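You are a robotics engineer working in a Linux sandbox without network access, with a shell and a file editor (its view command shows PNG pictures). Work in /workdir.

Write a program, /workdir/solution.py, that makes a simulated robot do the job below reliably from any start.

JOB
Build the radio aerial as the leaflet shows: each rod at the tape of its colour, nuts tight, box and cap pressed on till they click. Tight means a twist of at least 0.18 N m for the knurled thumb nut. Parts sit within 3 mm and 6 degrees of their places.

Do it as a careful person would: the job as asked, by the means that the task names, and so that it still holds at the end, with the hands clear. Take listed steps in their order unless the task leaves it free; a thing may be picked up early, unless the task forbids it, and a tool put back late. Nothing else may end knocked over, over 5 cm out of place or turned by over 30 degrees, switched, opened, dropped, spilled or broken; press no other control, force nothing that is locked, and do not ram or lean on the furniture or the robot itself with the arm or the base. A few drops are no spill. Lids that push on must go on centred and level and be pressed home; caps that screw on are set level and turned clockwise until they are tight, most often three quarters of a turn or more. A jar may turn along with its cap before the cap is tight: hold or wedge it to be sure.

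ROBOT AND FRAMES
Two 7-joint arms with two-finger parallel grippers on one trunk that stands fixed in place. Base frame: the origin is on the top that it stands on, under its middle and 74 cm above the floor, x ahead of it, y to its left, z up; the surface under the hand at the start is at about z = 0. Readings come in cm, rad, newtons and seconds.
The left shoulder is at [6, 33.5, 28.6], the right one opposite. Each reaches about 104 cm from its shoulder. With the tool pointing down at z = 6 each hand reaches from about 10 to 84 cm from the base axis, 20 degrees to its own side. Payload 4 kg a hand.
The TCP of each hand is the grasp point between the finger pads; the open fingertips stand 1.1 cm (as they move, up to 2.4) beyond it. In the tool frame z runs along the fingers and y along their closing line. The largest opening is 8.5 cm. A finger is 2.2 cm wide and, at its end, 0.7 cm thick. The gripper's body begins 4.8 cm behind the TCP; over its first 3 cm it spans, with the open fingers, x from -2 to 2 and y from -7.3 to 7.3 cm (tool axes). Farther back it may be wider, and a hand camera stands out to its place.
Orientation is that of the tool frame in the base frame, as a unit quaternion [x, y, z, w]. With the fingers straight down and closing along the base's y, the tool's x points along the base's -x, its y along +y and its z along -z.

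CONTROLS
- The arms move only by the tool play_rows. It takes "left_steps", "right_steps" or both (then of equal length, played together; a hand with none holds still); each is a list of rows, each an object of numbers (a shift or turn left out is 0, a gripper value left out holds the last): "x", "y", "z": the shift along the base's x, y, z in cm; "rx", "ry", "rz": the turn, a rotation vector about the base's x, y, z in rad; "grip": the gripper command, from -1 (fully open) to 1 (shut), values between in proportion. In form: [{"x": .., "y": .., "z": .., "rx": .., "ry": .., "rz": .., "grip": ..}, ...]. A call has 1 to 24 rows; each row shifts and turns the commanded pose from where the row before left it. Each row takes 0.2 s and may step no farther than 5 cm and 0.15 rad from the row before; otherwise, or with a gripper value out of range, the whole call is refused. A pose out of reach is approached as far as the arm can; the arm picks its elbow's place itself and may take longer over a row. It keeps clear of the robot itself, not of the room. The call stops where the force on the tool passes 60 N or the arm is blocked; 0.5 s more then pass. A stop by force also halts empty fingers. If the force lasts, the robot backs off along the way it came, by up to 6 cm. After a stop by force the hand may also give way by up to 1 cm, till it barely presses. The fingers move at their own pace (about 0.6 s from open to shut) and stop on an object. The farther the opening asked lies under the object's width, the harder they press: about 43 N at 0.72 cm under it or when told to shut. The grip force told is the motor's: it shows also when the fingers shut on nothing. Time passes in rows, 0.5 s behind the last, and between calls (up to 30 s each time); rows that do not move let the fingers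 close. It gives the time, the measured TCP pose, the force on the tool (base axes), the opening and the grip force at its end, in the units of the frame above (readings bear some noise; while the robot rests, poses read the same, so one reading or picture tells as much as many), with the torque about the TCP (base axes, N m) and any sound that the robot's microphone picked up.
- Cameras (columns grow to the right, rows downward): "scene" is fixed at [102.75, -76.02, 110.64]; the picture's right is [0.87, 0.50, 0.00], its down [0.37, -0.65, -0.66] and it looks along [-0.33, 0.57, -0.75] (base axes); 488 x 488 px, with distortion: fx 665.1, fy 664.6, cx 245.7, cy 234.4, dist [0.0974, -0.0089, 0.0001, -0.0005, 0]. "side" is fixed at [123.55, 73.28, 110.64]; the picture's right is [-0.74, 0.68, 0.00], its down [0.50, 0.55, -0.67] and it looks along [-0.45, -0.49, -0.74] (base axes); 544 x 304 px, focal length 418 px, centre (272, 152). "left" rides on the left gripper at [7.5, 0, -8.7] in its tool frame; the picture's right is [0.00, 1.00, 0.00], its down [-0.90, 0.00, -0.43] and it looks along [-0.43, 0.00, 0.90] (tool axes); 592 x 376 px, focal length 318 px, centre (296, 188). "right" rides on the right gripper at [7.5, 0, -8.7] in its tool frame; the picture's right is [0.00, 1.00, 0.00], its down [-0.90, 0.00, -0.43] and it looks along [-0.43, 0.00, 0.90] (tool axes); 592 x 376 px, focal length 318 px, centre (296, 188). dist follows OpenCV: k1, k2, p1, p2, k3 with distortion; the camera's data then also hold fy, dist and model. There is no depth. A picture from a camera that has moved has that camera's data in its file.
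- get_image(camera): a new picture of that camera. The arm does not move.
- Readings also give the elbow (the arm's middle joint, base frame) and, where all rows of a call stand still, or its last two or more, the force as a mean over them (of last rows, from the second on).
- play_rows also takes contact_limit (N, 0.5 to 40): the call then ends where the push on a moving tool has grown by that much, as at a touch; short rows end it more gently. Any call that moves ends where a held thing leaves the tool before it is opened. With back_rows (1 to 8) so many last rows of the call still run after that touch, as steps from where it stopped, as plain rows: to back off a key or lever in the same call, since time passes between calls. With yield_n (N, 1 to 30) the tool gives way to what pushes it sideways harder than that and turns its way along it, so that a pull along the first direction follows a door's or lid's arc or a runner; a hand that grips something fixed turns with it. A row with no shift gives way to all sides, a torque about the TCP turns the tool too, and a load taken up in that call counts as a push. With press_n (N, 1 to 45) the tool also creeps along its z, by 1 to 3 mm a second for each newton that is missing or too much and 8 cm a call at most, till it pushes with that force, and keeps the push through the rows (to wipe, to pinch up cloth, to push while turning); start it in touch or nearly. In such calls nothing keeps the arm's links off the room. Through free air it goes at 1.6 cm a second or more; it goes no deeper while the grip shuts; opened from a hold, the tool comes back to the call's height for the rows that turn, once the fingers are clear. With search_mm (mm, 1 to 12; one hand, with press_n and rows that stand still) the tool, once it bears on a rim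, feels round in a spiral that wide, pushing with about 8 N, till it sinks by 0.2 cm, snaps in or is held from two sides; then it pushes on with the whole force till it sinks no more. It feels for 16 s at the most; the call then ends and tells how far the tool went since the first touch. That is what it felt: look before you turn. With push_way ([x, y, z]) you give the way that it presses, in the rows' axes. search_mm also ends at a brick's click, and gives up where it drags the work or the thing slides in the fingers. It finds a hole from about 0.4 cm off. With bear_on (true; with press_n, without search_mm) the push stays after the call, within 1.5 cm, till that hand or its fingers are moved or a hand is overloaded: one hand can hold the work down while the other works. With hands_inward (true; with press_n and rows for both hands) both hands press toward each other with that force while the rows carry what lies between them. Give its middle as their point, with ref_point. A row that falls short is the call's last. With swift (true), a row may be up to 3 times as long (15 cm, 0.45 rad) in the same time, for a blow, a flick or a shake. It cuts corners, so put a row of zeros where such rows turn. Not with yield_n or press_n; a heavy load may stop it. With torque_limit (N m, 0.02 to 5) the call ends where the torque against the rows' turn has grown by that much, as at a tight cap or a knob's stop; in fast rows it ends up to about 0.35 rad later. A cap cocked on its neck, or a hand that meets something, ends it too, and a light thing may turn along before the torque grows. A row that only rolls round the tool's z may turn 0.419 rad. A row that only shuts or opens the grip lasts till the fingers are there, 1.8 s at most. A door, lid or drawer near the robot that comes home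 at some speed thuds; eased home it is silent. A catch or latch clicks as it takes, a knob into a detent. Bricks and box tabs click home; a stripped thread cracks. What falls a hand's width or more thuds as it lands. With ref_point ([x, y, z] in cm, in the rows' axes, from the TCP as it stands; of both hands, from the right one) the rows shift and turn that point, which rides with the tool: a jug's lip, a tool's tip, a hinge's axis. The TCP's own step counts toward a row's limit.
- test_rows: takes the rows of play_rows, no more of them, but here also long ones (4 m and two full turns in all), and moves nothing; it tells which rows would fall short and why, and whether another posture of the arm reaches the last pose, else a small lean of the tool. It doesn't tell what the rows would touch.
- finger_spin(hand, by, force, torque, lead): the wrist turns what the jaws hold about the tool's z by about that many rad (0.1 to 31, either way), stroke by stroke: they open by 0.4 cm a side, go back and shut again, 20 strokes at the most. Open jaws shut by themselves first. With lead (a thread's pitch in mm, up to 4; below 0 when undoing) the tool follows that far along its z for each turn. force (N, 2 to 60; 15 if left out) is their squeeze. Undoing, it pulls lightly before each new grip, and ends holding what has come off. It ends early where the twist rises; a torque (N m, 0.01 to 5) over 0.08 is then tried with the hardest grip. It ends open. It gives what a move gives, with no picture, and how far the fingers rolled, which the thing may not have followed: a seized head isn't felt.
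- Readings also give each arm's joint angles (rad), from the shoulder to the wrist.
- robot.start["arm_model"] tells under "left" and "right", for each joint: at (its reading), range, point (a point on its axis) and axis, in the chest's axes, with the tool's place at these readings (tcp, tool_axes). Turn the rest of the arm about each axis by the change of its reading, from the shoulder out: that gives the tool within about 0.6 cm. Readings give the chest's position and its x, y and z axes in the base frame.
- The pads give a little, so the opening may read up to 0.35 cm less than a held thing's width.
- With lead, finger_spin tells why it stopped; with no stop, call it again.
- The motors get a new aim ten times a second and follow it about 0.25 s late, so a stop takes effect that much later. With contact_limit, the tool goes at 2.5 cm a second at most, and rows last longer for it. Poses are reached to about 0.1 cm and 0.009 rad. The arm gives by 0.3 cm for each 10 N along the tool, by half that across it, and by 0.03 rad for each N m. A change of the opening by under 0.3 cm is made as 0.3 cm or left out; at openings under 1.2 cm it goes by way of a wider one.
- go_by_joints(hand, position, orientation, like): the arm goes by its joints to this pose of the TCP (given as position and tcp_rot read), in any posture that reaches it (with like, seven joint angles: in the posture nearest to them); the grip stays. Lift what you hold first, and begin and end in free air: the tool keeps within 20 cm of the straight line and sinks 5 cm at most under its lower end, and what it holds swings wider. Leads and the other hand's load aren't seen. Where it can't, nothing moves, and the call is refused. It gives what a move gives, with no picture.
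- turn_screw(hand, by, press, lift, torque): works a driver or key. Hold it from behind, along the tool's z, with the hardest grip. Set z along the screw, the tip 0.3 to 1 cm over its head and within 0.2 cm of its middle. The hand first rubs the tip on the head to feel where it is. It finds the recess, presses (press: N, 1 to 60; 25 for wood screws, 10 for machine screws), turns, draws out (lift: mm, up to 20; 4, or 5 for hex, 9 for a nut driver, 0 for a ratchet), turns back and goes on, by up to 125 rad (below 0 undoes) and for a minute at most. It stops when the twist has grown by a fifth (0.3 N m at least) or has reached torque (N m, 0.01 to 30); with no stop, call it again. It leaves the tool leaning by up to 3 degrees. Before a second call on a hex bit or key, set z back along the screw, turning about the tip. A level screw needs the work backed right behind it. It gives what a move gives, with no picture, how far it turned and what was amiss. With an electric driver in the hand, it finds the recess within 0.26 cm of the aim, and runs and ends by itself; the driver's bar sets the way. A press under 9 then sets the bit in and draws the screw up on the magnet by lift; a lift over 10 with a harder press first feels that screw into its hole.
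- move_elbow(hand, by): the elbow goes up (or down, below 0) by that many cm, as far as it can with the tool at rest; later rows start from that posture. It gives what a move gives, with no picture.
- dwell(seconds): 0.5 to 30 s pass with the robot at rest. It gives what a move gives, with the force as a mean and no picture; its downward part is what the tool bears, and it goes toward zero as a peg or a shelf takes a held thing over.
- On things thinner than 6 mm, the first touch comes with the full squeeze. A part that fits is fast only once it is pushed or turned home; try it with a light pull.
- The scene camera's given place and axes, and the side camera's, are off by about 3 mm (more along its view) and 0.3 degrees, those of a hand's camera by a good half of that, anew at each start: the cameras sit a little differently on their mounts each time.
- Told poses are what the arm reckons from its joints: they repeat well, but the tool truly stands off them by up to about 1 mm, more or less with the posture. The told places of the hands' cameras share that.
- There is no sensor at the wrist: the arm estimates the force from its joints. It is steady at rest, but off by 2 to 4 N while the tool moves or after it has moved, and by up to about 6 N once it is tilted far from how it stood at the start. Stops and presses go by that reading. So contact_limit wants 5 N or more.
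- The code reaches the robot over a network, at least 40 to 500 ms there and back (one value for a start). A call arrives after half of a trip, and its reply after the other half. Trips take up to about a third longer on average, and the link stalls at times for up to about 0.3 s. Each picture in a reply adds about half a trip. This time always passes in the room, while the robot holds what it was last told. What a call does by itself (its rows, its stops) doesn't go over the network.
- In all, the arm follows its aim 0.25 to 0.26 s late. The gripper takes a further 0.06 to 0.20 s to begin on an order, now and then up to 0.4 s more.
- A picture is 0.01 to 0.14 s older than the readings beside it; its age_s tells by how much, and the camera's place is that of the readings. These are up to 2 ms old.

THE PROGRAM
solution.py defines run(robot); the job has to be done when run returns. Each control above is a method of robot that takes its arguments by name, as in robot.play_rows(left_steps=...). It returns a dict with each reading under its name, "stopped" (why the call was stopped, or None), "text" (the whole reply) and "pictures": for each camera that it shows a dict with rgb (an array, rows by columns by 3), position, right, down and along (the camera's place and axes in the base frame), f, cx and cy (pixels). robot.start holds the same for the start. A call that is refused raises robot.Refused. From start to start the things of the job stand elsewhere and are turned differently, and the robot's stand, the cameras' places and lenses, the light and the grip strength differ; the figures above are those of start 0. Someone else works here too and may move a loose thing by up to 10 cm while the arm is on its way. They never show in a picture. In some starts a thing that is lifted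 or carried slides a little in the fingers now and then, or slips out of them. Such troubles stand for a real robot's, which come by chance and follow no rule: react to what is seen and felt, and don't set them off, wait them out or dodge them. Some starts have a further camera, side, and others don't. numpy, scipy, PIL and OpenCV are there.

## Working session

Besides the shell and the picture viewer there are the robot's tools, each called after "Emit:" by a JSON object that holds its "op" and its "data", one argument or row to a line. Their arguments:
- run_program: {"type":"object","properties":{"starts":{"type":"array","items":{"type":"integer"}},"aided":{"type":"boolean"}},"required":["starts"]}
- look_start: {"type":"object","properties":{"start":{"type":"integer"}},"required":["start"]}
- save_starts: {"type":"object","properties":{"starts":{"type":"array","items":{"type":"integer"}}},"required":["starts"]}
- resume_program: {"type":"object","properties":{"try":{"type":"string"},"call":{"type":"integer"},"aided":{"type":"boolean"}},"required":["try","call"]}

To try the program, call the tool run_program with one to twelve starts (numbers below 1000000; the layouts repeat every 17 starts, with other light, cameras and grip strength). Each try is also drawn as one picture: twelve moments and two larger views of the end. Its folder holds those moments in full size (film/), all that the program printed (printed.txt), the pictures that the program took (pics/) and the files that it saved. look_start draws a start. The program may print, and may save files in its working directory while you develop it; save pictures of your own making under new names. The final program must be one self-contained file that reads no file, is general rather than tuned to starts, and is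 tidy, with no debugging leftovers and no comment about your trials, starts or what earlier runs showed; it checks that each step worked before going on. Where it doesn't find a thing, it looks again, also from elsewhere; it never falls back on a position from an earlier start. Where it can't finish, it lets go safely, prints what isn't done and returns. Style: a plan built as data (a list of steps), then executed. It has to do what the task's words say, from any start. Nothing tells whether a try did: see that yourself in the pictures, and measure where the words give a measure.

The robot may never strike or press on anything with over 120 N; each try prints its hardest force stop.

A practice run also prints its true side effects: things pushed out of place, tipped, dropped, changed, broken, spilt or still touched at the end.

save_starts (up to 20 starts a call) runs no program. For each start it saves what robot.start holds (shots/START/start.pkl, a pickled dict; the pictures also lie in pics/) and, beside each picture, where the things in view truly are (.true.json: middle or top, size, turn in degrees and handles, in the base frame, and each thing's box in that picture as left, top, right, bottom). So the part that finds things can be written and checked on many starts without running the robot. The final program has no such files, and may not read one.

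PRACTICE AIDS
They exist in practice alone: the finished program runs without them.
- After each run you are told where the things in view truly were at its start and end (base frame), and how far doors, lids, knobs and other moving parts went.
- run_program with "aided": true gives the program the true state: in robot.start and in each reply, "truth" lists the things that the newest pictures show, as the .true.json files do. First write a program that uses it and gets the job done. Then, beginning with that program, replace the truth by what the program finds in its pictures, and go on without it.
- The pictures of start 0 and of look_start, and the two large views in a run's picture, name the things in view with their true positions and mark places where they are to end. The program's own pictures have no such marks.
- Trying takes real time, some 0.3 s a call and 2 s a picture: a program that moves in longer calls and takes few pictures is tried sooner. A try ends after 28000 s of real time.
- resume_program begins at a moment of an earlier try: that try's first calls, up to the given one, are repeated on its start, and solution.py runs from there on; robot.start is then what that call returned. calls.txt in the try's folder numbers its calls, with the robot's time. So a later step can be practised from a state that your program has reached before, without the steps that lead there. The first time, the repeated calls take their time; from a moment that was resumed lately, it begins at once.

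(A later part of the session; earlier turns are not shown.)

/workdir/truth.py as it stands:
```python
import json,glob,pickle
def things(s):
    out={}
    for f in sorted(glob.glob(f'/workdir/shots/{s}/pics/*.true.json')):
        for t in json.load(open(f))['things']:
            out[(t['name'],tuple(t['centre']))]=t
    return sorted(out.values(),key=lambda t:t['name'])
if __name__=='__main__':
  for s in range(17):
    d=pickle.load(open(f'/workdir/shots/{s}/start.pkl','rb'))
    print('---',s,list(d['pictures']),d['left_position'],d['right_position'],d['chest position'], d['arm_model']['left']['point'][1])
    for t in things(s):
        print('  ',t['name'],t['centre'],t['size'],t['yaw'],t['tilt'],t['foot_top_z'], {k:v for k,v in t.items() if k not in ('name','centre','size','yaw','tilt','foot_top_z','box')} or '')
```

```bash
cd /workdir && cat src/80_job.py
```

```text
# ---------------------------------------------------------------- the job

@dataclass(frozen=True, eq=False)
class Step:
    """One part goes down on a post of the aerial."""
    name: str
    kind: Kind
    seat: tuple             # its middle once it is in place: along the boom, and up
    rise: float             # how far above the seat it meets the post's top
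    short: float            # how far above the seat it is let go
    finish: str = "check"   # what is done with it there: "check", "screw" or "snap"

    @property
    def pose(self):
        return shift(self.seat[0], 0, self.seat[1])


def make_plan(tapes):
    """The leaflet's steps; the tapes' colours tell which stud each rod belongs on."""
    studs = dict(zip(tapes, STUDS))
    return ([Step(f"saddle at the {colour} tape", SADDLE, (u, 4.8), 3.6, 0.1) for colour, u in studs.items()]
            + [Step(f"{colour} rod", RODS[colour], (studs[colour], 5.81), 2.85, 0.38) for colour in ("red", "yellow", "green", "blue")]
            + [Step(f"thumb nut on the {colour} rod", NUT, (u, 7.05), 1.75, 0.55, "screw") for colour, u in studs.items()]
            + [Step("feed box", BOX, (PIN, 6.23), 0.8, 0.1, "snap"), Step("weather cap", CAP, (PIN, 8.3), 1.4, 0.1, "snap")])


TRIES = 12                  # for each step
TIGHT = 0.32                # N m
NUDGES = [(0, 0), (0, 0), (0.13, 0), (-0.13, 0), (0, 0.12), (0, -0.12), (0.25, 0), (-0.25, 0)]
SURVEY = [((32, 0), (8, 16)), ((2, 6), (22, 14)), ((-32, -3), (15, 16)), ((-32, 24), (15, 12)), ((-8, -9), (14, 10))]


class Builder:
    """Carries out the steps, and looks and tries again where one doesn't work."""

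    def __init__(self, robot):
        self.robot = robot
        readings = dict(robot.start)
        self.arms = [Arm(robot, name, readings) for name in ("left", "right")]
        self.active = self.arms[0]
        self.bench = None

    # ---- getting about

    def park(self, arm):
        if norm(arm.tool[:3, 3] - arm.parking()[:3, 3]) > 3:
            self.travel(arm, arm.parking())
        if arm.contorted:
            arm.straighten()

    def use(self, arm):
        """Gets the other arm out of this one's way."""
        for other in self.arms:
            if other is not arm:
                self.park(other)
        self.active = arm or self.active

    def travel(self, arm, T):
        way = clear_way(self.bench, arm, arm.stance(T))
        if way is None:
            raise Trouble(f"there is no clear way for the {arm.name} hand")
        arm.follow(way, 3.0 if arm.held else 4.5)

    def can_go(self, arm, poses):
        way = clear_way(self.bench, arm, arm.stance(poses[0]))
        return way is not None and arm.can_follow(way + [arm.stance(T) for T in poses[1:]])

    def look_at(self, points, distance, liked=None, variety=0):
        for arm, T in itertools.islice(outlooks(self.bench, self.arms, liked or self.active, points, distance, variety), 12):
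            self.use(arm)
            if self.can_go(arm, [T]):
                self.travel(arm, T)
                arm.set_opening(WIDEST if distance > 30 else max(arm.opening, 6.0))
                return arm.look()
        raise Trouble("no hand gets a view of the place")

    # ---- finding things

    def fixed_views(self):
        names = [name for name in self.robot.start["pictures"] if name not in ("left", "right")]
        return [View(self.robot.get_image(camera=name)["pictures"][name]) for name in names]

    def find_bench(self):
        """Finds the board, the leaflet and the parts, and gives the tapes' colours."""
        fixed = [View(picture) for name, picture in self.robot.start["pictures"].items() if name not in ("left", "right")]
        views = fixed + [arm.view for arm in self.arms]
        boom = find_board(views)
        for attempt in range(3):
            if boom is None:
                for arm in self.arms:
                    here, there = arm.now(), arm.stance(shift(4 * attempt, -12 * arm.side * attempt, 3) @ arm.parking())
                    arm.follow([np.array([*here[:2], max(here[2], there[2]), *here[3:]]), there], 4.5)
                fixed = self.fixed_views()
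                views = fixed + [arm.look() for arm in self.arms]
                boom = find_board(views)
        if boom is None:
            raise Trouble("the board with the boom is not to be seen")
        self.bench = Bench(boom, find_leaflet(boom, views))
        for arm in self.arms:
            here = arm.now()
            arm.follow([arm.drawn_in(np.array([*here[:2], max(here[2], 34), *here[3:]]))], 4.5)
        self.use(None)
        fixed = self.fixed_views()
        for variety in range(3):
            views = fixed + [self.view_of(region, 42 - 4 * variety, variety) for region in SURVEY]
            self.bench.boom = refit_boom(self.bench.boom, views[len(fixed):], self.bench.aerial()[1:]).pose
            self.bench.leaflet = find_leaflet(self.bench.boom, views)
            for view in views[len(fixed):]:
                self.bench.update(view)
            tapes = tape_colours(self.bench.boom, views[len(fixed):])
            if tapes:
                return tapes
        raise Trouble("the tapes' colours are not clear")

    def view_of(self, region, distance, variety):
        (x, y), (half_x, half_y) = region
        points = apply(self.bench.boom, grid(x + np.linspace(-half_x, half_x, 5), y + np.linspace(-half_y, half_y, 5), 2).reshape(-1, 3))
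        return self.look_at(points, distance, variety=variety)

    def candidates(self, kind):
        """The loose parts of a kind: least troublesome first, then those that the aerial will hem in, then by the way to the rack."""
        def order(part):
            x, y, _ = apply(inverse(self.bench.boom), part.place)
            return part.failures // 2, min(np.hypot(x - u, y) for u in STUDS) > 7, x
        return sorted((part for part in self.bench.loose if part.kind is kind), key=order)

    def find(self, kind, last_seen):
        """A loose part of this kind; if none is known, it is looked for, first where it was last."""
        regions = [(apply(inverse(self.bench.boom), last_seen)[:2], (13, 13))] if last_seen is not None else []
        for variety, region in itertools.product(range(4), regions + SURVEY):
            if not self.candidates(kind):
                self.bench.update(self.view_of(region, 42 - 3.5 * variety, variety))
        if not self.candidates(kind):
            raise LookupError(f"no loose {kind.name} is to be seen")
        return self.candidates(kind)[0]

    def inspect(self, part, seat):
        """Looks at a part from close by, with the hand that is likely to take it."""
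        liked = max(self.arms, key=lambda arm: (arm.reaches(at(DOWN, part.place + 4 * Z), -7), arm.reaches(at(DOWN, seat[:3, 3] + 7 * Z)),
                                                arm is self.active))
        points = part.place + grid((-3, 0, 3), (-3, 0, 3)).reshape(-1, 3)
        self.bench.update(self.look_at(points, 21, liked, part.failures), part)
        if part not in self.bench.loose:
            raise Trouble(f"the {part.kind.name} is not where it was")

    # ---- taking and setting down

    def choose(self, planner, moves):
        """The first of the moves that the arm can make."""
        for move in moves:
            pick, put = planner.part.pose @ move.grasp, move.goal @ move.grasp
            self.use(move.arm)
            if self.can_go(move.arm, [backed_off(pick, STAND_OFF), pick, shift(z=4) @ pick, shift(z=5) @ put, put]):
                return move
            planner.refusals[move.arm, move.final] += 1
        return None

    def pick(self, part, move):
        arm, planned = move.arm, part.pose
        arm.set_opening(move.opening)
        self.travel(arm, backed_off(part.pose @ move.grasp, STAND_OFF))
        view = arm.look()
        found = self.bench.refit(part, view, Colours(view, self.bench.boom, self.bench.fixtures()), True)
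        if found is None:
            self.bench.update(view, part)
            raise Trouble(f"the {part.kind.name} is not where it was")
        part.pose = min((found.pose @ twin for twin in part.kind.twins(72)), key=lambda T: norm(rotvec(T @ inverse(planned))))
        T = part.pose @ move.grasp
        beside, above = self.bench.room(make_hand(round(move.opening, 1)), T, self.bench.cloud(part))
        if norm(part.place - planned[:3, 3]) > 1.2 or norm(rotvec(part.pose @ inverse(planned))) > 0.3 or beside < 0:
            raise Trouble(f"the {part.kind.name} lies otherwise than it seemed")
        T = shift(z=max(0.15 - above, 0)) @ T
        arm.glide(backed_off(T, STAND_OFF - 0.5))
        if arm.creep(T, 0.45) > 0.35:
            raise Trouble(f"the fingers met something on their way to the {part.kind.name}")
        arm.set_opening(0)
        if abs(arm.opening - move.width + 0.05) > 0.3:
            arm.set_opening(max(move.opening, arm.opening + 0.8))
            raise Trouble(f"the fingers did not close on the {part.kind.name} as they should")
        miss = apply(inverse(arm.tool), (part.pose @ move.grasp)[:3, 3])
        arm.held, arm.grasp = part, move.grasp @ shift(-miss[0], 0, -miss[2])
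        self.bench.loose.remove(part)
        arm.glide(shift(z=4.5) @ arm.tool, 1.2)

    def check_grasp(self, arm, view):
        """Measures how the part sits in the fingers. Gives it as a blind for other things."""
        shape, expected = arm.held.kind.shape, view.tool @ inverse(arm.grasp)
        as_taken = fit(shape, expected, [view], (0.3, 0.02, 0.008, 0.003, 0.006, 0.003), reaches=(6, 4, 3, 2, 2), axes=view.tool)
        starts = [as_taken.pose]
        if as_taken.share < 0.6:
            starts += [at(turn(pitch * view.tool[:3, 1]) @ expected, expected[:3, 3] + view.tool[:3, :3] @ (x, 0, z))
                       for x in (-0.5, 0, 0.5) for z in (-0.4, 0, 0.4, 0.8) for pitch in (-0.25, 0, 0.25)]
        slid = max((fit(shape, T, [view], (0.5, 0.02, 0.3, 0.005, 0.2, 0.005), reaches=(5, 4, 3, 2, 2), axes=view.tool) for T in starts), key=merit)
        differs = norm(slid.pose[:3, 3] - as_taken.pose[:3, 3]) > 0.25 or angle(slid.pose[:3, 2], as_taken.pose[:3, 2]) > 0.08
        found = slid if differs and slid.share > max(as_taken.share + 0.15, 0.55) else as_taken
        if found.share > 0.35:
            arm.grasp = inverse(found.pose) @ view.tool
        return [(shape, view.tool @ inverse(arm.grasp))]

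    def let_go(self, arm, gap=1.0):
        """Opens the fingers and draws them back. Gives the part, at the pose where it was let go."""
        part, arm.held = arm.held, None
        part.pose = arm.tool @ inverse(arm.grasp)
        arm.set_opening(arm.opening + gap)
        return part

    def put_down(self, arm, goal):
        self.travel(arm, shift(z=5) @ goal @ arm.grasp)
        view = arm.look()
        self.bench.update(view, held=self.check_grasp(arm, view))
        if self.bench.room(arm.held.kind.shape, goal, self.bench.cloud())[0] < 0.8:
            raise Trouble("the place to set the part down is taken")
        arm.glide(shift(z=1.5) @ goal @ arm.grasp)
        arm.creep(shift(z=-0.25) @ goal @ arm.grasp, 0.2)
        part = self.let_go(arm)
        part.pose, part.seen_from = set_down(part.kind, at(goal, part.place), self.bench.boom), 21
        self.bench.loose.append(part)
        arm.glide(backed_off(arm.tool, STAND_OFF))

    # ---- mounting

    def seat(self, step, near):
        """The part's pose on its seat, turned as nearly as may be like the pose near."""
        T = self.bench.boom @ step.pose
        for below, local in self.bench.mounted.items():
            if step.kind.name == "rod" and below.kind is SADDLE and below.seat[0] == step.seat[0]:
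                T = at(self.bench.boom @ local, T[:3, 3])
        if step.kind.round:
            return at(turn(swing(near[:3, 2], T[:3, 2])) @ near, T[:3, 3])
        return min((T @ twin for twin in step.kind.twins()), key=lambda T: norm(rotvec(T @ inverse(near))))

    def thread_on(self, arm, step, goal):
        """Lowers the held part over its post. At a touch it backs off, measures again and tries a little to the side."""
        height = step.rise + 1.3
        self.travel(arm, shift(z=height) @ self.seat(step, goal) @ arm.grasp)
        for nudge in NUDGES:
            view = arm.look()
            if not self.bench.track_boom(view, self.check_grasp(arm, view)):
                raise Trouble("the boom is not where it was")
            seated = self.seat(step, goal) @ arm.grasp
            seated = shift(*(seated[:3, :2] @ nudge * (1, 1, 0))) @ seated
            above = lambda: arm.tool[2, 3] - seated[2, 3]
            for level in (height - 0.3, height - 0.7, height - 1.0):
                if level > step.rise + 0.2 or level == height - 0.3:
                    arm.creep(shift(z=level) @ seated, 0.2)
            if above() > step.rise - 0.4:
                arm.creep(shift(z=max(step.rise - 0.5, step.short)) @ seated, 0.1)
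            for _ in range(3):
                before = above()
                if step.short + 0.15 < before < step.rise - 0.3:
                    arm.creep(shift(z=step.short) @ seated, 0.2)
                if above() > before - 0.15:
                    break
            if above() < step.short + 0.22:
                return
            height = above() + 1.0
            arm.glide(shift(z=1.0) @ arm.tool, 0.5)
        raise Trouble(f"the {step.kind.name} does not go on")

    def measure_seated(self, arm, step, expected):
        """Looks at a part on its post, and gives its pose in the boom's frame, or None if it isn't there."""
        view = arm.look()
        self.bench.track_boom(view)
        seat, blinds = self.seat(step, expected), self.bench.aerial(without=step)
        fits = [fit(step.kind.shape, shift(z=z) @ seat, [view], (0.03, 0.03, 0.5, 0.01, 0.01, 0.06), blinds, (4, 3, 2, 2))
                for z in (0, 0.3, 0.6, 0.9)]
        found = max(fits, key=merit)
        return inverse(self.bench.boom) @ found.pose if found.share > 0.4 else None

    def go_over(self, place, opening, twist):
        """Brings a hand, pointing straight down, to this place. Gives the arm."""
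        for arm in sorted(self.arms, key=lambda arm: arm is not self.active):
            stances = [arm.stance(at(turn(a * Z) @ DOWN, place)) for a in np.arange(12) * np.pi / 6]
            middle = np.mean([stance[6] for stance in stances])
            for stance in sorted(stances, key=lambda stance: abs(stance[6] - arm.now()[6] - twist)):
                T = tool_at(stance)
                if abs(stance[6] - middle) < 1.7 and arm.reaches(T):
                    self.use(arm)
                    arm.set_opening(opening)
                    if self.can_go(arm, [T]):
                        self.travel(arm, T)
                        return arm
        raise Trouble("no hand gets over the place")

    def look_over(self, step, opening):
        """Brings a hand over a mounted part and measures it. Gives the arm, and the part's pose in the boom's frame."""
        expected = self.bench.boom @ self.bench.mounted[step]
        for twist in (0, 1.2, -1.2):
            arm = self.go_over(expected[:3, 3] + (step.kind.size[2] / 2 + 6) * Z, opening, twist)
            local = self.measure_seated(arm, step, expected)
            if local is not None:
                return arm, local
        del self.bench.mounted[step]
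        raise Trouble(f"the {step.kind.name} is not on its post")

    def screw(self, step):
        """Runs the nut down and tightens it."""
        arm, local = self.look_over(step, 4.0)
        grip = (NUT.hold - NUT.depths[0] + fingertip(NUT.size[0])) * Z
        T = at(turn(swing(arm.tool[:3, 2], -Z)) @ arm.tool, apply(self.bench.boom, (step.seat[0], 0, local[2, 3])) + grip)
        for level in (1.5, 0.4, 0):
            arm.creep(shift(z=level) @ T, 0.4)
        for _ in range(5):
            stopped = arm.call("finger_spin", hand=arm.name, by=31.0, torque=TIGHT, lead=1.0)
            if stopped:
                break
        arm.set_opening(4.0)
        arm.glide(shift(z=4.5) @ arm.tool)
        if "twist" not in (stopped or "") or self.look_over(step, 4.0)[1][2, 3] > step.seat[1] + 0.25:
            raise Trouble("the nut does not tighten")

    def press(self, arm, forces):
        """Presses down with growing force till a click is heard."""
        for force in forces:
            if not any("snap" in sound or "click" in sound for sound in arm.sounds):
                arm.play([{}] * 6, press_n=force, push_way=[0, 0, -1])
        return any("snap" in sound or "click" in sound for sound in arm.sounds)

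    def snap(self, step):
        """Presses a part home with the shut fingertips."""
        arm, local = self.look_over(step, 4.0)
        top = apply(self.bench.boom, (step.seat[0], 0, step.kind.shape.bounds[1][2] + step.seat[1]))
        T = at(turn(swing(arm.tool[:3, 2], -Z)) @ arm.tool, top + fingertip(0) * Z)
        arm.set_opening(0)
        arm.glide(shift(z=2) @ T)
        arm.creep(T, 0.2)
        clicked = self.press(arm, (25, 35, 45))
        arm.glide(shift(z=3) @ arm.tool)
        if not clicked:
            raise Trouble(f"the {step.kind.name} does not click")

    def check(self, step):
        """Makes sure that a part has sunk down to its seat."""
        local = self.measure_seated(self.active, step, self.bench.boom @ self.bench.mounted[step])
        if local is None or local[2, 3] > step.seat[1] + 0.3:
            _, local = self.look_over(step, 4.0)
        if local[2, 3] > step.seat[1] + 0.3:
            del self.bench.mounted[step]
            self.bench.loose.append(Part(step.kind, self.bench.boom @ local, 21))
            raise Trouble(f"the {step.kind.name} does not sit as it should")
        self.bench.mounted[step] = at(flattened(step.kind, local), step.pose[:3, 3])

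    def mount(self, arm, step, goal):
        """Sets the held part on its post, and presses it if it snaps on. Tells whether it clicked."""
        self.thread_on(arm, step, goal)
        arm.sounds.clear()
        clicked = step.finish == "snap" and self.press(arm, (14, 20, 26))
        part = self.let_go(arm)
        self.bench.mounted[step] = inverse(self.bench.boom) @ self.seat(step, part.pose)
        arm.glide(backed_off(arm.tool, 4.5))
        return clicked

    # ---- a whole step

    def advance(self, part, step):
        """Makes one move: the part to its seat or to a better place, or a neighbour out of its way. Tells whether it clicked home."""
        seat = shift(z=step.short) @ self.bench.boom @ step.pose
        self.inspect(part, seat)
        planner = Planner(self.bench, self.arms, self.active, part)
        move = self.choose(planner, planner.first_moves(seat))
        others = [other for other in self.bench.loose if other is not part and norm(other.place - part.place) < 9]
        if move is None and others and part.failures:
            part = min(others, key=lambda other: norm(other.place - part.place))
            self.inspect(part, part.pose)
            planner = Planner(self.bench, self.arms, self.active, part)
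            move = self.choose(planner, planner.moves_aside())
        if move is None:
            raise Trouble(f"no hand can take the {part.kind.name}")
        self.pick(part, move)
        if move.final:
            return self.mount(move.arm, step, move.goal)
        self.put_down(move.arm, move.goal)
        return False

    def recover(self):
        """Gets the working hand free, and sets down what it holds."""
        arm = self.active
        if arm.tool[2, 3] < 12.5:
            arm.glide(tool_at(arm.drawn_in(arm.near(shift(z=min(5, 13 - arm.tool[2, 3])) @ arm.tool))), 1.2)
        if arm.held:
            planner = Planner(self.bench, [arm], arm, arm.held)
            for goal in itertools.islice(planner.resting_places(arm), 12):
                if self.can_go(arm, [shift(z=5) @ goal @ arm.grasp, goal @ arm.grasp]):
                    return self.put_down(arm, goal)
            raise Trouble(f"there is no place to set the {arm.held.kind.name} down")
        if arm.contorted:
            self.park(arm)

    def do(self, step):
        part, last_seen, trouble = None, None, None
        for _ in range(TRIES):
            try:
                if trouble:
                    self.recover()
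                if step in self.bench.mounted:
                    return getattr(self, step.finish)(step)
                if trouble or part not in self.bench.loose:
                    part = self.find(step.kind, last_seen)
                trouble = None
                if self.advance(part, step):
                    return
            except (Trouble, self.robot.Refused) as error:
                trouble = error
                if part is not None:
                    part.failures, part.seen_from = part.failures + 1, CLOSE + 1
                    last_seen = part.place if part in self.bench.loose else self.active.tool[:3, 3]
        raise LookupError(str(trouble))

    def withdraw(self):
        """Sets down what is held and takes both hands clear of the aerial."""
        for act in (self.recover, lambda: self.use(None)):
            try:
                act()
            except (Trouble, self.robot.Refused) as error:
                print(f"While withdrawing: {error}.")


def run(robot):
    builder = Builder(robot)
    try:
        plan = make_plan(builder.find_bench())
    except (Trouble, robot.Refused) as error:
        print(f"Nothing is done: {error}.")
        return
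    for index, step in enumerate(plan):
        try:
            builder.do(step)
        except LookupError as error:
            print(f"Not done ({error}): " + ", ".join(left.name for left in plan[index:]) + ".")
            break
    else:
        print("The aerial is built.")
    builder.withdraw()
```

```bash
cd /workdir && cat devlog.py st.py L F ed.py; cat mock.py | head -80; ls runs
```

```text
"""Development wrapper: logs what the program does, saves its state, and restores it for resumed tries."""
import os,sys,time,pickle,io,traceback,json
import numpy as np, cv2
cv2.setNumThreads(1)
import aerial as A
from aerial import *
np.set_printoptions(precision=2,suppress=True,linewidth=200)
KINDS={'saddle':SADDLE,'nut':NUT,'box':BOX,'cap':CAP,**RODS}
KN={id(v):k for k,v in KINDS.items()}
class P(pickle.Pickler):
    def persistent_id(s,o):
        if isinstance(o,Kind): return KN[id(o)]
class U(pickle.Unpickler):
    def persistent_load(s,k): return KINDS[k]
def dump(o,f): P(open(f,'wb')).dump(o)
def undump(f): return U(open(f,'rb')).load()
G=type('G',(),{})(); G.n=0; G.t=0; G.truth=[]; G.log=None; G.b=None; G.plan=None; G.pic=None
def log(*a):
    if G.log: print(f'{G.n:4d} {G.t:6.1f}',*a,file=G.log,flush=True)
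class Proxy:
    def __init__(s,r): s.r=r; s.start=r.start; s.Refused=r.Refused
    def __getattr__(s,name):
        def f(**k):
            G.n+=1
            try: rep=getattr(s.r,name)(**k)
            except s.Refused as e: log('   REFUSED',name,e); raise
            G.t=rep.get('time',G.t)
            if name=='get_image':
                G.truth=rep.get('truth',[]); G.pic=(k['camera'],rep['pictures'][k['camera']])
                if G.b and G.b.bench: save(f'st/{G.n:04d}_look.pkl',G.pic)
            elif name=='test_rows':
                if 'fall short' in rep['text']: log('   . test_rows',rep['text'][:250].replace('\n',' '))
            else:
                h=k.get('hand') or ('left' if 'left_steps' in k else 'right'); rows=k.get(h+'_steps',[])
                o={a:b for a,b in k.items() if 'steps' not in a and a!='hand'}
                log('   .',name[:6],h[0],len(rows),o or '','p',np.array(rep[h+'_position']),'F',rep[h+'_contact_force'],'w',rep[h+'_gripper_width'],'q7',rep[h+'_joint angles'][6],('STOP '+rep['stopped']) if rep['stopped'] else '',('HEARD '+str(rep['heard'])) if rep.get('heard') else '')
                if name=='finger_spin': log('   .',[l for l in rep['text'].split('\n') if not l.startswith(('hardest','stops so','time','left','right','chest'))])
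            return rep
        return f
def save(f,pic=None,**k):
    b=G.b
    if pic: pic=(pic[0],{**pic[1],'rgb':cv2.imencode('.png',np.asarray(pic[1]['rgb']))[1]})
    dump(dict(bench=b.bench,plan=G.plan,n=G.n,active=b.active.name,pic=pic,truth=G.truth,readings={k:v for k,v in b.arms[0].readings.items() if k!='pictures'},
              arms=[{k:v for k,v in vars(a).items() if k not in('robot','readings','view')} for a in b.arms],**k),f)
def desc(kind,T):
    s=f'{KN[id(kind)]} {T[:3,3]} yaw {np.degrees(np.arctan2(T[1,0],T[0,0])):.0f} tilt {np.degrees(tilt(T)):.0f}'
    c=[t for t in G.truth if (KN[id(kind)]+'-' if kind.name=='rod' else kind.name) in t['name']]
    if c:
        t=min(c,key=lambda t:norm(t['centre']-T[:3,3])); s+=f"  (err {T[:3,3]-t['centre']} true yaw {t['yaw']} tilt {t['tilt']})"
    return s
def bdesc(T):
    s=f'boom {T[:3,3]} yaw {np.degrees(np.arctan2(T[1,0],T[0,0])):.2f}'
    for t in G.truth:
        if 'boom' in t['name']: s+=f" true {t['centre']} {t['yaw']} {t['tilt']}"
    return s
def wrap_(cls,name,before=None,after=None):
    if not hasattr(cls,name): return
    f=getattr(cls,name)
    def g(*a,**k):
        if before: before(*a,**k)
        r=f(*a,**k)
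        if after: after(r,*a,**k)
        return r
    setattr(cls,name,g)
def tinit(s,m):
    Exception.__init__(s,m); fr=sys._getframe(1); log('TROUBLE',m,'@',fr.f_code.co_name,'<',fr.f_back.f_code.co_name,'<',fr.f_back.f_back.f_code.co_name)
Trouble.__init__=tinit
old={}
def upd0(s,*a,**k): old.clear(); old.update({p:p.pose for p in s.loose})
def upd1(r,s,*a,**k):
    for p in old:
        if p not in s.loose: log('  - gone',desc(p.kind,p.pose))
    for p in s.loose:
        if p not in old: log('  + new',desc(p.kind,p.pose))
        elif norm(p.place-old[p][:3,3])>0.5 or norm(rotvec(p.pose@inverse(old[p])))>0.3: log('  ~ moved',desc(p.kind,p.pose))
def pick0(s,part,m):
    log('pick',m.arm.name,'final' if m.final else f'to {m.goal[:3,3]}',desc(part.kind,part.pose),f'lean {np.degrees(tilt(part.pose@m.grasp@DOWN)):.0f}/{np.degrees(tilt(m.goal@m.grasp@DOWN)):.0f} open {m.opening:.1f} width {m.width}')
def grasp0(s,arm,view): G.g=arm.grasp
def grasp1(r,s,arm,view):
    d=inverse(arm.grasp)@G.g; log('  grasp moved',(inverse(arm.grasp)-inverse(G.g))[:3,3],np.degrees(rotvec(inverse(arm.grasp)@G.g)),desc(arm.held.kind,view.tool@inverse(arm.grasp)))
def do0(s,step):
    log('==== STEP',step.name,f'cpu {time.process_time():.0f}'); save(f'st/{G.n:04d}_step.pkl',step=G.plan.index(step))
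def install():
    wrap_(Bench,'update',upd0,upd1)
    wrap_(Bench,'refit',None,lambda r,s,part,view,col,thorough: thorough and log('  refit',desc(part.kind,r.pose) if r else f'{part.kind.name} None',f'share {r.share:.2f}' if r else ''))
    wrap_(Bench,'track_boom',None,lambda r,s,*a,**k: log('  track',r,bdesc(s.boom)))
    wrap_(Builder,'pick',pick0)
    wrap_(Builder,'check_grasp',grasp0,grasp1)
    wrap_(Builder,'measure_seated',None,lambda r,s,arm,step,e: log('  seated',None if r is None else f'local {r[:3,3]} '+desc(step.kind,s.bench.boom@r)))
    wrap_(Builder,'find_bench',None,lambda r,s: log('bench',r,bdesc(s.bench.boom),'leaflet',s.bench.leaflet[:3,3]))
    wrap_(Builder,'do',do0)
    for n in('recover','put_down','thread_on','screw','snap','withdraw','view_of'): wrap_(Builder,n,lambda *a,n=n,**k: log(' >',n))
    mp=A.make_plan
    def make_plan(t): G.plan=mp(t); return G.plan if G.upto is None else G.plan[:G.upto]
    A.make_plan=make_plan
    init=Builder.__init__
    def binit(s,robot): init(s,robot); G.b=s; log('calibration',[a.camera_error[:3,3] for a in s.arms])
    Builder.__init__=binit
def run(robot,resume=None,upto=None,then=None):
    os.makedirs('st',exist_ok=True); G.log=open('log.txt','w'); G.upto=upto; install(); robot=Proxy(robot)
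    try:
        if resume is None: A.run(robot)
        else:
            st=undump(resume); G.n=st['n']; G.plan=st['plan']; n=resume.split('_start')[1].split('/')[0]
            now=robot.start; robot.start=pickle.load(open(os.path.dirname(resume)+'/start.pkl','rb')); pickle.dump(robot.start,open('st/start.pkl','wb'))
            b=Builder(robot); b.bench=st['bench']; b.arms[0].readings.update(st['readings'])
            for a,v in zip(b.arms,st['arms']): vars(a).update(v)
            b.active=[a for a in b.arms if a.name==st['active']][0]
            if then: then(b,st)
            else:
                for step in G.plan[st['step']:upto]: b.do(step)
                b.withdraw()
    except BaseException:
        log('CRASH',traceback.format_exc()); print(traceback.format_exc()[-600:])
    finally:
        if resume is None: pickle.dump(robot.start,open('st/start.pkl','wb'))
        log('END',f'cpu {time.process_time():.0f}')
from devlog import *
import glob
from vt import overlay
from ds import sheet
class NoRobot: pass
def state(run,start,n):
    d=f'/workdir/runs/{run:03d}_start{start}/st'
    f=[f for f in sorted(glob.glob(d+'/*_look.pkl')) if int(os.path.basename(f)[:4])<=n][-1]
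    st=undump(f); name,pic=st['pic']; pic['rgb']=cv2.imdecode(pic['rgb'],1); G.truth=st['truth']
    b=Builder.__new__(Builder); b.robot=None; b.bench=st['bench']; b.arms=[]
    for v in st['arms']:
        a=Arm.__new__(Arm); vars(a).update(v); a.readings=st['readings']; a.robot=None; b.arms.append(a)
        if a.name==name: arm=a; view=a.take(pic)
    for a in b.arms: a.view=view
    b.active=[a for a in b.arms if a.name==st['active']][0]; b.plan=st['plan']
    return b,arm,view
def near(b,xy): return min(b.bench.loose,key=lambda p:norm(p.place[:2]-xy))
#!/bin/bash
# L run start [from to] : log without the call lines ; with -c all lines
f=/workdir/runs/$(printf %03d $1)_start$2/log.txt
if [ "$5" = c ]; then awk -v a=${3:-0} -v b=${4:-99999} '$1>=a&&$1<=b' $f | cut -c1-230; else awk -v a=${3:-0} -v b=${4:-99999} '$1>=a&&$1<=b' $f | grep -v '    \. ' | cut -c1-200; fi
#!/bin/bash
/workdir/L "$@" c | sed "s/, 'push_way': \[0, 0, -1\]//; s/play_r //; s/{'contact_limit': 6.0}/cl/; s/ q7 [-0-9.]*//; s/the force on the tool changed by as much as was asked/touch/; s/(err/(/; s/true yaw//; s/  */ /g" | cut -c1-${W:-140}
def sub(p,a,b,n=1):
    p='/workdir/src/'+p; s=open(p).read(); assert s.count(a)>=1,(p,a); assert n==0 or s.count(a)==1,('ambiguous',a); open(p,'w').write(s.replace(a,b))
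def between(p,a,b,new):
    p='/workdir/src/'+p; s=open(p).read(); i=s.index(a); j=s.index(b,i+1) if b else len(s); open(p,'w').write(s[:i]+new+s[j:])
"""Kinematic dry run of the planner on the layouts' true places."""
import sys,time,pickle,collections
import aerial as A
from aerial import *
import truth as truthmod
from vt import leafT
np.set_printoptions(precision=1,suppress=True,linewidth=170)
class Refused(Exception): pass
class Mock:
    Refused=Refused
    def __init__(s,n):
        s.start=pickle.load(open(f'/workdir/shots/{n}/start.pkl','rb')); s.r={k:v for k,v in s.start.items() if k!='pictures'}; s.t=0; s.width=0; s.calls=0
        s.T={h:pose(Rotation.from_quat(s.r[h+'_tcp_rot']).as_matrix(),s.r[h+'_position']) for h in('left','right')}
    def reply(s,**k):
        s.calls+=1; s.t+=0.8
        for h,T in s.T.items(): s.r[h+'_position']=list(T[:3,3]); s.r[h+'_tcp_rot']=list(Rotation.from_matrix(T[:3,:3]).as_quat())
        return {**s.r,'stopped':None,'text':'','heard':'snap',**k}
    def play_rows(s,left_steps=None,right_steps=None,**k):
        h='left' if left_steps else 'right'
        for r in left_steps or right_steps:
            w=np.array([r.get(k,0) for k in('rx','ry','rz')]); d=np.array([r.get(k,0) for k in 'xyz'])
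            assert norm(w)<0.15 and norm(d)<5,(w,d)
            s.T[h]=at(turn(w)@s.T[h],s.T[h][:3,3]+d); s.t+=0.2
            q=list(s.r[h+'_joint angles']); q[6]+=w@s.T[h][:3,2]*(1 if h=="left" else -1); s.r[h+'_joint angles']=q
            if 'grip' in r: s.r[h+'_gripper_width']=s.width if r['grip']==1 else (1-r['grip'])*4.25
        return s.reply()
    def go_by_joints(s,hand,position,orientation,like):
        s.T[hand]=pose(Rotation.from_quat(orientation).as_matrix(),position); s.r[hand+'_joint angles']=list(like); return s.reply()
    def test_rows(s,**k): return {'text':'ok'}
    def finger_spin(s,**k): return s.reply(stopped='twist')
def layout(n):
    th=truthmod.things(n)
    try:
        import ds
        for l in ds.load(n)['log']:
            for t in l['truth']:
                if not any(o['name']==t['name'] and norm(np.subtract(o['centre'],t['centre']))<1 for o in th): th.append(t)
    except FileNotFoundError: pass
    return th
def bench_of(n,alt=0):
    th=layout(n)
    b=[t for t in th if 'boom' in t['name']][0]
    B=shift(*b['centre'][:2])@turn(Z*np.radians(b['yaw']))
    try: L=leafT(n)
    except Exception: L=B@shift(0,17,0)
    bench=Bench(B,L)
    for t in th:
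        kind=SADDLE if 'saddle' in t['name'] else NUT if 'nut' in t['name'] else BOX if 'box' in t['name'] else CAP if 'cap' in t['name'] else None
        if kind is None: continue
        T=turn(Z*np.radians(t['yaw'])); h=t['foot_top_z'][1]-t['foot_top_z'][0]
        if t['tilt']>50:
            ax=X if abs(h-kind.size[1])<abs(h-kind.size[0]) else Y
            T=T@turn(ax*np.radians(t['tilt'])*(1 if alt==0 else -1))
        elif t['tilt']>3:
            T=turn(np.cross(Z,board_edge(B,np.array(t['centre']))[1])*np.radians(t['tilt']))@T
        bench.loose.append(Part(kind,set_down(kind,at(T,t['centre']),B),20))
    for c,u in(('yellow',25.4),('blue',30.2),('red',35),('green',39.8)): bench.loose.append(Part(RODS[c],B@shift(u,0,2.6)@turn(0.26*Y),20))
    return bench
def take(self,picture=None):
    T=self.tool; self.view=self.view.moved(T@MOUNT,[]); self.view.tool=T; return self.view
Arm.look=take
A.Colours=lambda *a:None
Bench.update=lambda *a,**k:None
Bench.refit=lambda self,part,*a:Fit(part.pose,1,100)
Bench.track_boom=lambda *a:True
Builder.check_grasp=lambda *a:[]
Builder.measure_seated=lambda self,arm,step,expected: inverse(self.bench.boom)@self.seat(step,expected)
pick0=Builder.pick; out=[]
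def pick(self,part,move):
    self.robot.width=move.width
    out.append(f"{move.arm.name[0]}{'' if move.final else '*'}"+(f"({np.degrees(tilt(part.pose@move.grasp@DOWN)):.0f}/{np.degrees(tilt(move.goal@move.grasp@DOWN)):.0f})" if max(tilt(part.pose@move.grasp@DOWN),tilt(move.goal@move.grasp@DOWN))>0.1 else ''))
    pick0(self,part,move)
Builder.pick=pick
rec0=Builder.recover
def rec(self):
    e=sys._getframe(1).f_locals.get('trouble')
    if e: out.append(f'[{e}]')
    rec0(self)
Builder.recover=rec
if __name__=='__main__':
002_start0
003_start0
004_start0
005_start0
006_start0
007_start0
008_start0
009_start0
009_start1
009_start10
009_start12
009_start15
009_start2
009_start4
009_start5
009_start6
009_start7
009_start8
009_start9
010_start0
011_start0
011_start3
013_start0
013_start1
013_start10
013_start3
```

```bash
cd /workdir && for s in 0 1 3 10; do echo "== $s"; grep -n "TROUBLE" runs/013_start$s/log.txt | cut -c1-170; done; grep -n "STEP feed" runs/013_start0/log.txt
```

```text
== 0
446: 372 1160.0 TROUBLE the fingers did not close on the nut as they should @ pick < g < advance
454: 377 1166.0 TROUBLE the nut is not where it was @ inspect < advance < do
535: 447 1459.2 TROUBLE the right arm did not get to its goal (out of reach) @ follow < glide < mount
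573: 480 1512.0 TROUBLE the right arm did not get to its goal (out of reach) @ follow < glide < mount
== 1
417: 350 1058.9 TROUBLE the boom is not where it was @ thread_on < g < mount
512: 436 1371.7 TROUBLE the left arm did not get to its goal (out of reach) @ follow < glide < mount
526: 447 1385.5 TROUBLE the left arm did not get to its goal (out of reach) @ follow < glide < snap
564: 480 1429.3 TROUBLE the left arm did not get to its goal (out of reach) @ follow < glide < mount
== 3
101:  80  178.1 TROUBLE the saddle slipped out of the fingers @ check_hold < follow < travel
162: 136  286.7 TROUBLE the saddle slipped out of the fingers @ check_hold < follow < glide
175: 141  295.3 TROUBLE the saddle is not where it was @ inspect < advance < do
188: 147  316.8 TROUBLE the saddle is not where it was @ inspect < advance < do
194: 151  327.5 TROUBLE the saddle is not where it was @ inspect < advance < do
205: 161  344.2 TROUBLE the saddle is not where it was @ inspect < advance < do
233: 186  386.2 TROUBLE the saddle is not where it was @ pick < g < advance
651: 542 1687.9 TROUBLE the right arm did not get to its goal (out of reach) @ follow < glide < mount
664: 552 1704.3 TROUBLE the right arm did not get to its goal (out of reach) @ follow < glide < snap
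702: 585 1758.4 TROUBLE the right arm did not get to its goal (out of reach) @ follow < glide < mount
715: 595 1773.6 TROUBLE the right arm did not get to its goal (out of reach) @ follow < glide < snap
== 10
37:  24   48.1 TROUBLE no hand can take the saddle @ advance < do < g
41:  28   65.6 TROUBLE no hand can take the saddle @ advance < do < g
71:  54  117.3 TROUBLE no hand can take the saddle @ advance < do < g
75:  58  127.4 TROUBLE no hand can take the saddle @ advance < do < g
302: 254  401.6 TROUBLE the rod does not go on @ thread_on < g < mount
315: 266  418.5 TROUBLE no hand can take the rod @ advance < do < g
451: 382  579.9 TROUBLE the fingers met something on their way to the nut @ pick < g < advance
628: 534 1312.8 TROUBLE the boom is not where it was @ thread_on < g < mount
722: 619 1608.8 TROUBLE the right arm did not get to its goal (out of reach) @ follow < glide < mount
736: 630 1621.9 TROUBLE the right arm did not get to its goal (out of reach) @ follow < glide < snap
774: 663 1666.9 TROUBLE the right arm did not get to its goal (out of reach) @ follow < glide < mount
509: 423 1416.6 ==== STEP feed box cpu 65
```

```bash
cd /workdir && W=190 ./F 13 1 426 482; grep -n "press_n" runs/013_start1/calls.txt | head -3 | cut -c1-300
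```

```text
 426 1355.8 . l 17 p [53.07 -7.91 9.7 ] F [-0.3, -1.3, -1.2] w 3.6 
 427 1355.8 grasp moved [ 0. 0.01 -0. ] [ 0.02 0.54 -0.05] box [53.12 -7.9 8.36] yaw -135 tilt 1 ( [ 0.02 -0. -0.04] -135.0 tilt 0)
 427 1355.8 track True boom [53.82 -7.06 0.01] yaw 45.26 true [53.8, -7.0, 5.3] 45.0 0
 428 1356.9 . l 2 cl p [53.03 -7.78 9.34] F [0.3, -0.4, -1.8] w 3.6 
 429 1357.9 . l 2 cl p [53.01 -7.73 8.98] F [0.8, -1.2, -1.3] w 3.6 
 430 1358.9 . l 2 cl p [53.08 -7.85 8.73] F [0.2, -1.1, -0.7] w 3.6 
 431 1362.2 . l 9 cl p [53.1 -7.72 7.66] F [0.6, -0.4, -0.9] w 3.6 
 432 1364.0 . l 6 {'press_n': 14} p [53.13 -7.79 7.62] F [-3.8, 3.5, 13.6] w 3.6 
 433 1365.8 . l 6 {'press_n': 20} p [53.14 -7.79 7.61] F [-5.7, 5.4, 19.7] w 3.6 
 434 1367.6 . l 6 {'press_n': 26} p [53.15 -7.81 7.6 ] F [-7.4, 6.9, 25.7] w 3.6 
 435 1370.3 . l 1 p [53.16 -7.8 7.75] F [-0.2, 0.6, -0.5] w 4.64 
 436 1371.7 . l 4 p [53.12 -7.8 10.35] F [1.2, -0.3, -1.4] w 4.64 
 436 1371.7 TROUBLE the left arm did not get to its goal (out of reach) @ follow < glide < mount
 436 1371.7 > recover
 437 1373.1 . l 4 p [53.06 -7.82 13.09] F [1.3, -0.7, -0.7] w 4.64 
 437 1373.1 > snap
 438 1374.3 . l 1 p [53.06 -7.82 13.07] F [1.2, -0.8, -0.8] w 4.04 
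 440 1375.7 . l 3 p [53.07 -7.73 14.7 ] F [0.8, -1.3, -2.2] w 4.04 
 441 1375.7 track True boom [53.88 -7.07 0.03] yaw 44.88 true [53.9, -7.0, 5.3] 45.0 0
 441 1375.7 seated local [-1. -0.07 6.38] box [53.21 -7.84 6.4 ] yaw -135 tilt 1 ( [ 0.01 -0.14 0.1 ] -135.0 tilt 0)
 442 1377.2 . l 1 p [53.07 -7.73 14.68] F [0.9, -1.3, -2.2] w 0.0 
 443 1378.2 . l 2 p [53.15 -7.73 13.1 ] F [0.2, -2.8, -1.7] w 0.0 
 444 1380.7 . l 10 cl p [53.06 -7.77 11.27] F [-0.1, -1.6, 0.6] w 0.0 
 445 1382.5 . l 6 {'press_n': 25} p [53.21 -7.91 11.2 ] F [-4.5, 1.9, 23.9] w 0.0 
 446 1384.3 . l 6 {'press_n': 35} p [53.12 -7.89 11.16] F [-8.1, 5.5, 34.7] w 0.0 HEARD snap
 447 1385.5 . l 3 p [53.03 -7.73 11.58] F [0.4, -0.9, -1.8] w 0.0 
 447 1385.5 TROUBLE the left arm did not get to its goal (out of reach) @ follow < glide < snap
 447 1385.5 > recover
 448 1386.7 . l 3 p [53.01 -7.75 12.99] F [-0.6, -0.4, -0.9] w 0.0 
 448 1386.7 > snap
 449 1387.9 . l 1 p [53.01 -7.75 12.98] F [-0.7, -0.5, -0.9] w 4.0 
 451 1389.0 . l 2 p [53.07 -7.69 14.8 ] F [-0.7, 0.5, -0.2] w 4.0 
 452 1389.0 track True boom [53.9 -7.09 0.02] yaw 44.91 true [53.9, -7.0, 5.3] 45.0 0
 452 1389.0 seated local [-1.02 -0.05 6.29] box [53.21 -7.84 6.31] yaw -135 tilt 1 ( [ 0.01 -0.14 0.11] -135.0 tilt 0)
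 453 1390.5 . l 1 p [53.07 -7.7 14.76] F [-0.7, 0.5, -0.2] w 0.0 
 454 1391.5 . l 2 p [53.17 -7.73 13.16] F [0.4, -0.4, -0.9] w 0.0 
 455 1394.3 . l 11 cl p [53.17 -7.78 11.15] F [-0.3, -1.5, -0.7] w 0.0 
 456 1395.5 . l 3 p [53.18 -7.82 14.17] F [0.3, -0.3, -0.3] w 0.0 
 456 1395.5 ==== STEP weather cap cpu 60
 458 1398.0 . l 8 p [ 33.84 -30.52 10.84] F [1.2, 0.5, -0.7] w 0.0 
 459 1399.5 . l 1 p [ 33.81 -30.54 10.84] F [1.1, 0.5, -0.7] w 6.04 
 460 1399.5 refit cap [ 29.36 -38.64 1.82] yaw 8 tilt 0 ( [-0.04 -0.14 -0.08] 45.0 tilt 0) share 0.90
 461 1399.5 pick left final cap [ 29.36 -38.64 1.82] yaw 8 tilt 0 ( [-0.04 -0.14 -0.08] 45.0 tilt 0) lean 15/15 open 4.0 width 2.4
 462 1401.5 . l 1 p [ 33.81 -30.54 10.84] F [1.2, 0.5, -0.7] w 4.04 
 463 1403.0 . l 4 p [ 30.04 -36.76 9.04] F [0.7, -0.6, -0.6] w 4.04 
 464 1403.0 refit cap [ 29.41 -38.57 1.82] yaw 8 tilt 0 ( [ 0.01 -0.07 -0.08] 45.0 tilt 0) share 0.76
 465 1404.5 . l 2 p [ 29.96 -36.83 8.5 ] F [1.2, -0.5, -0.3] w 4.04 
 466 1407.3 . l 11 cl p [ 29.55 -38.06 3.79] F [-0.8, -1.1, -0.7] w 4.04 
 467 1408.5 . l 1 p [ 29.57 -38.07 3.84] F [-0.5, -1.2, -0.3] w 2.36 
 468 1410.1 . l 5 p [ 29.58 -38.08 8.35] F [0.0, -1.6, -0.9] w 2.36 
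 468 1410.1 > thread_on
 469 1414.1 . l 17 p [53.21 -7.24 12.99] F [-1.4, -0.5, -1.0] w 2.36 
 470 1414.1 grasp moved [-0.03 -0. -0. ] [0.02 0.21 0.01] cap [53.16 -7.76 10.95] yaw 15 tilt 1 ( [ 0.06 -0.06 -0.05] 52.0 tilt 0)
 470 1414.1 track True boom [53.85 -7.13 -0. ] yaw 44.90 true [53.9, -7.0, 5.3] 45.0 0
 471 1415.3 . l 2 cl p [53.24 -7.36 12.69] F [-1.4, -0.5, -0.8] w 2.36 
 472 1416.3 . l 2 cl p [53.16 -7.32 12.31] F [-0.5, -1.2, -0.8] w 2.36 
 473 1417.3 . l 2 cl p [53.19 -7.35 12.02] F [-0.1, -0.9, -1.1] w 2.36 
 474 1419.5 . l 8 cl p [53.25 -7.31 11.37] F [-0.7, 0.8, 1.8] w 2.36 
 475 1421.1 . l 5 cl p [53.24 -7.31 10.37] F [1.1, 2.9, 1.3] w 2.36 
 476 1422.9 . l 6 {'press_n': 14} p [53.28 -7.33 10.35] F [-1.9, 5.6, 13.7] w 2.36 
 477 1424.7 . l 6 {'press_n': 20} p [53.31 -7.36 10.35] F [-3.7, 7.2, 19.7] w 2.36 
 478 1426.5 . l 6 {'press_n': 26} p [53.31 -7.36 10.17] F [-4.4, 8.9, 25.5] w 2.4 HEARD snap
 479 1427.9 . l 1 p [53.27 -7.33 10.15] F [0.5, -0.3, -0.2] w 3.35 
 480 1429.3 . l 4 p [53.48 -6.26 12.91] F [-0.2, -0.3, -2.0] w 3.35 
 480 1429.3 TROUBLE the left arm did not get to its goal (out of reach) @ follow < glide < mount
 480 1429.3 > recover
 480 1429.3 > snap
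 481 1430.3 . l 1 p [53.48 -6.26 12.89] F [-0.1, -0.3, -2.0] w 4.04 
```

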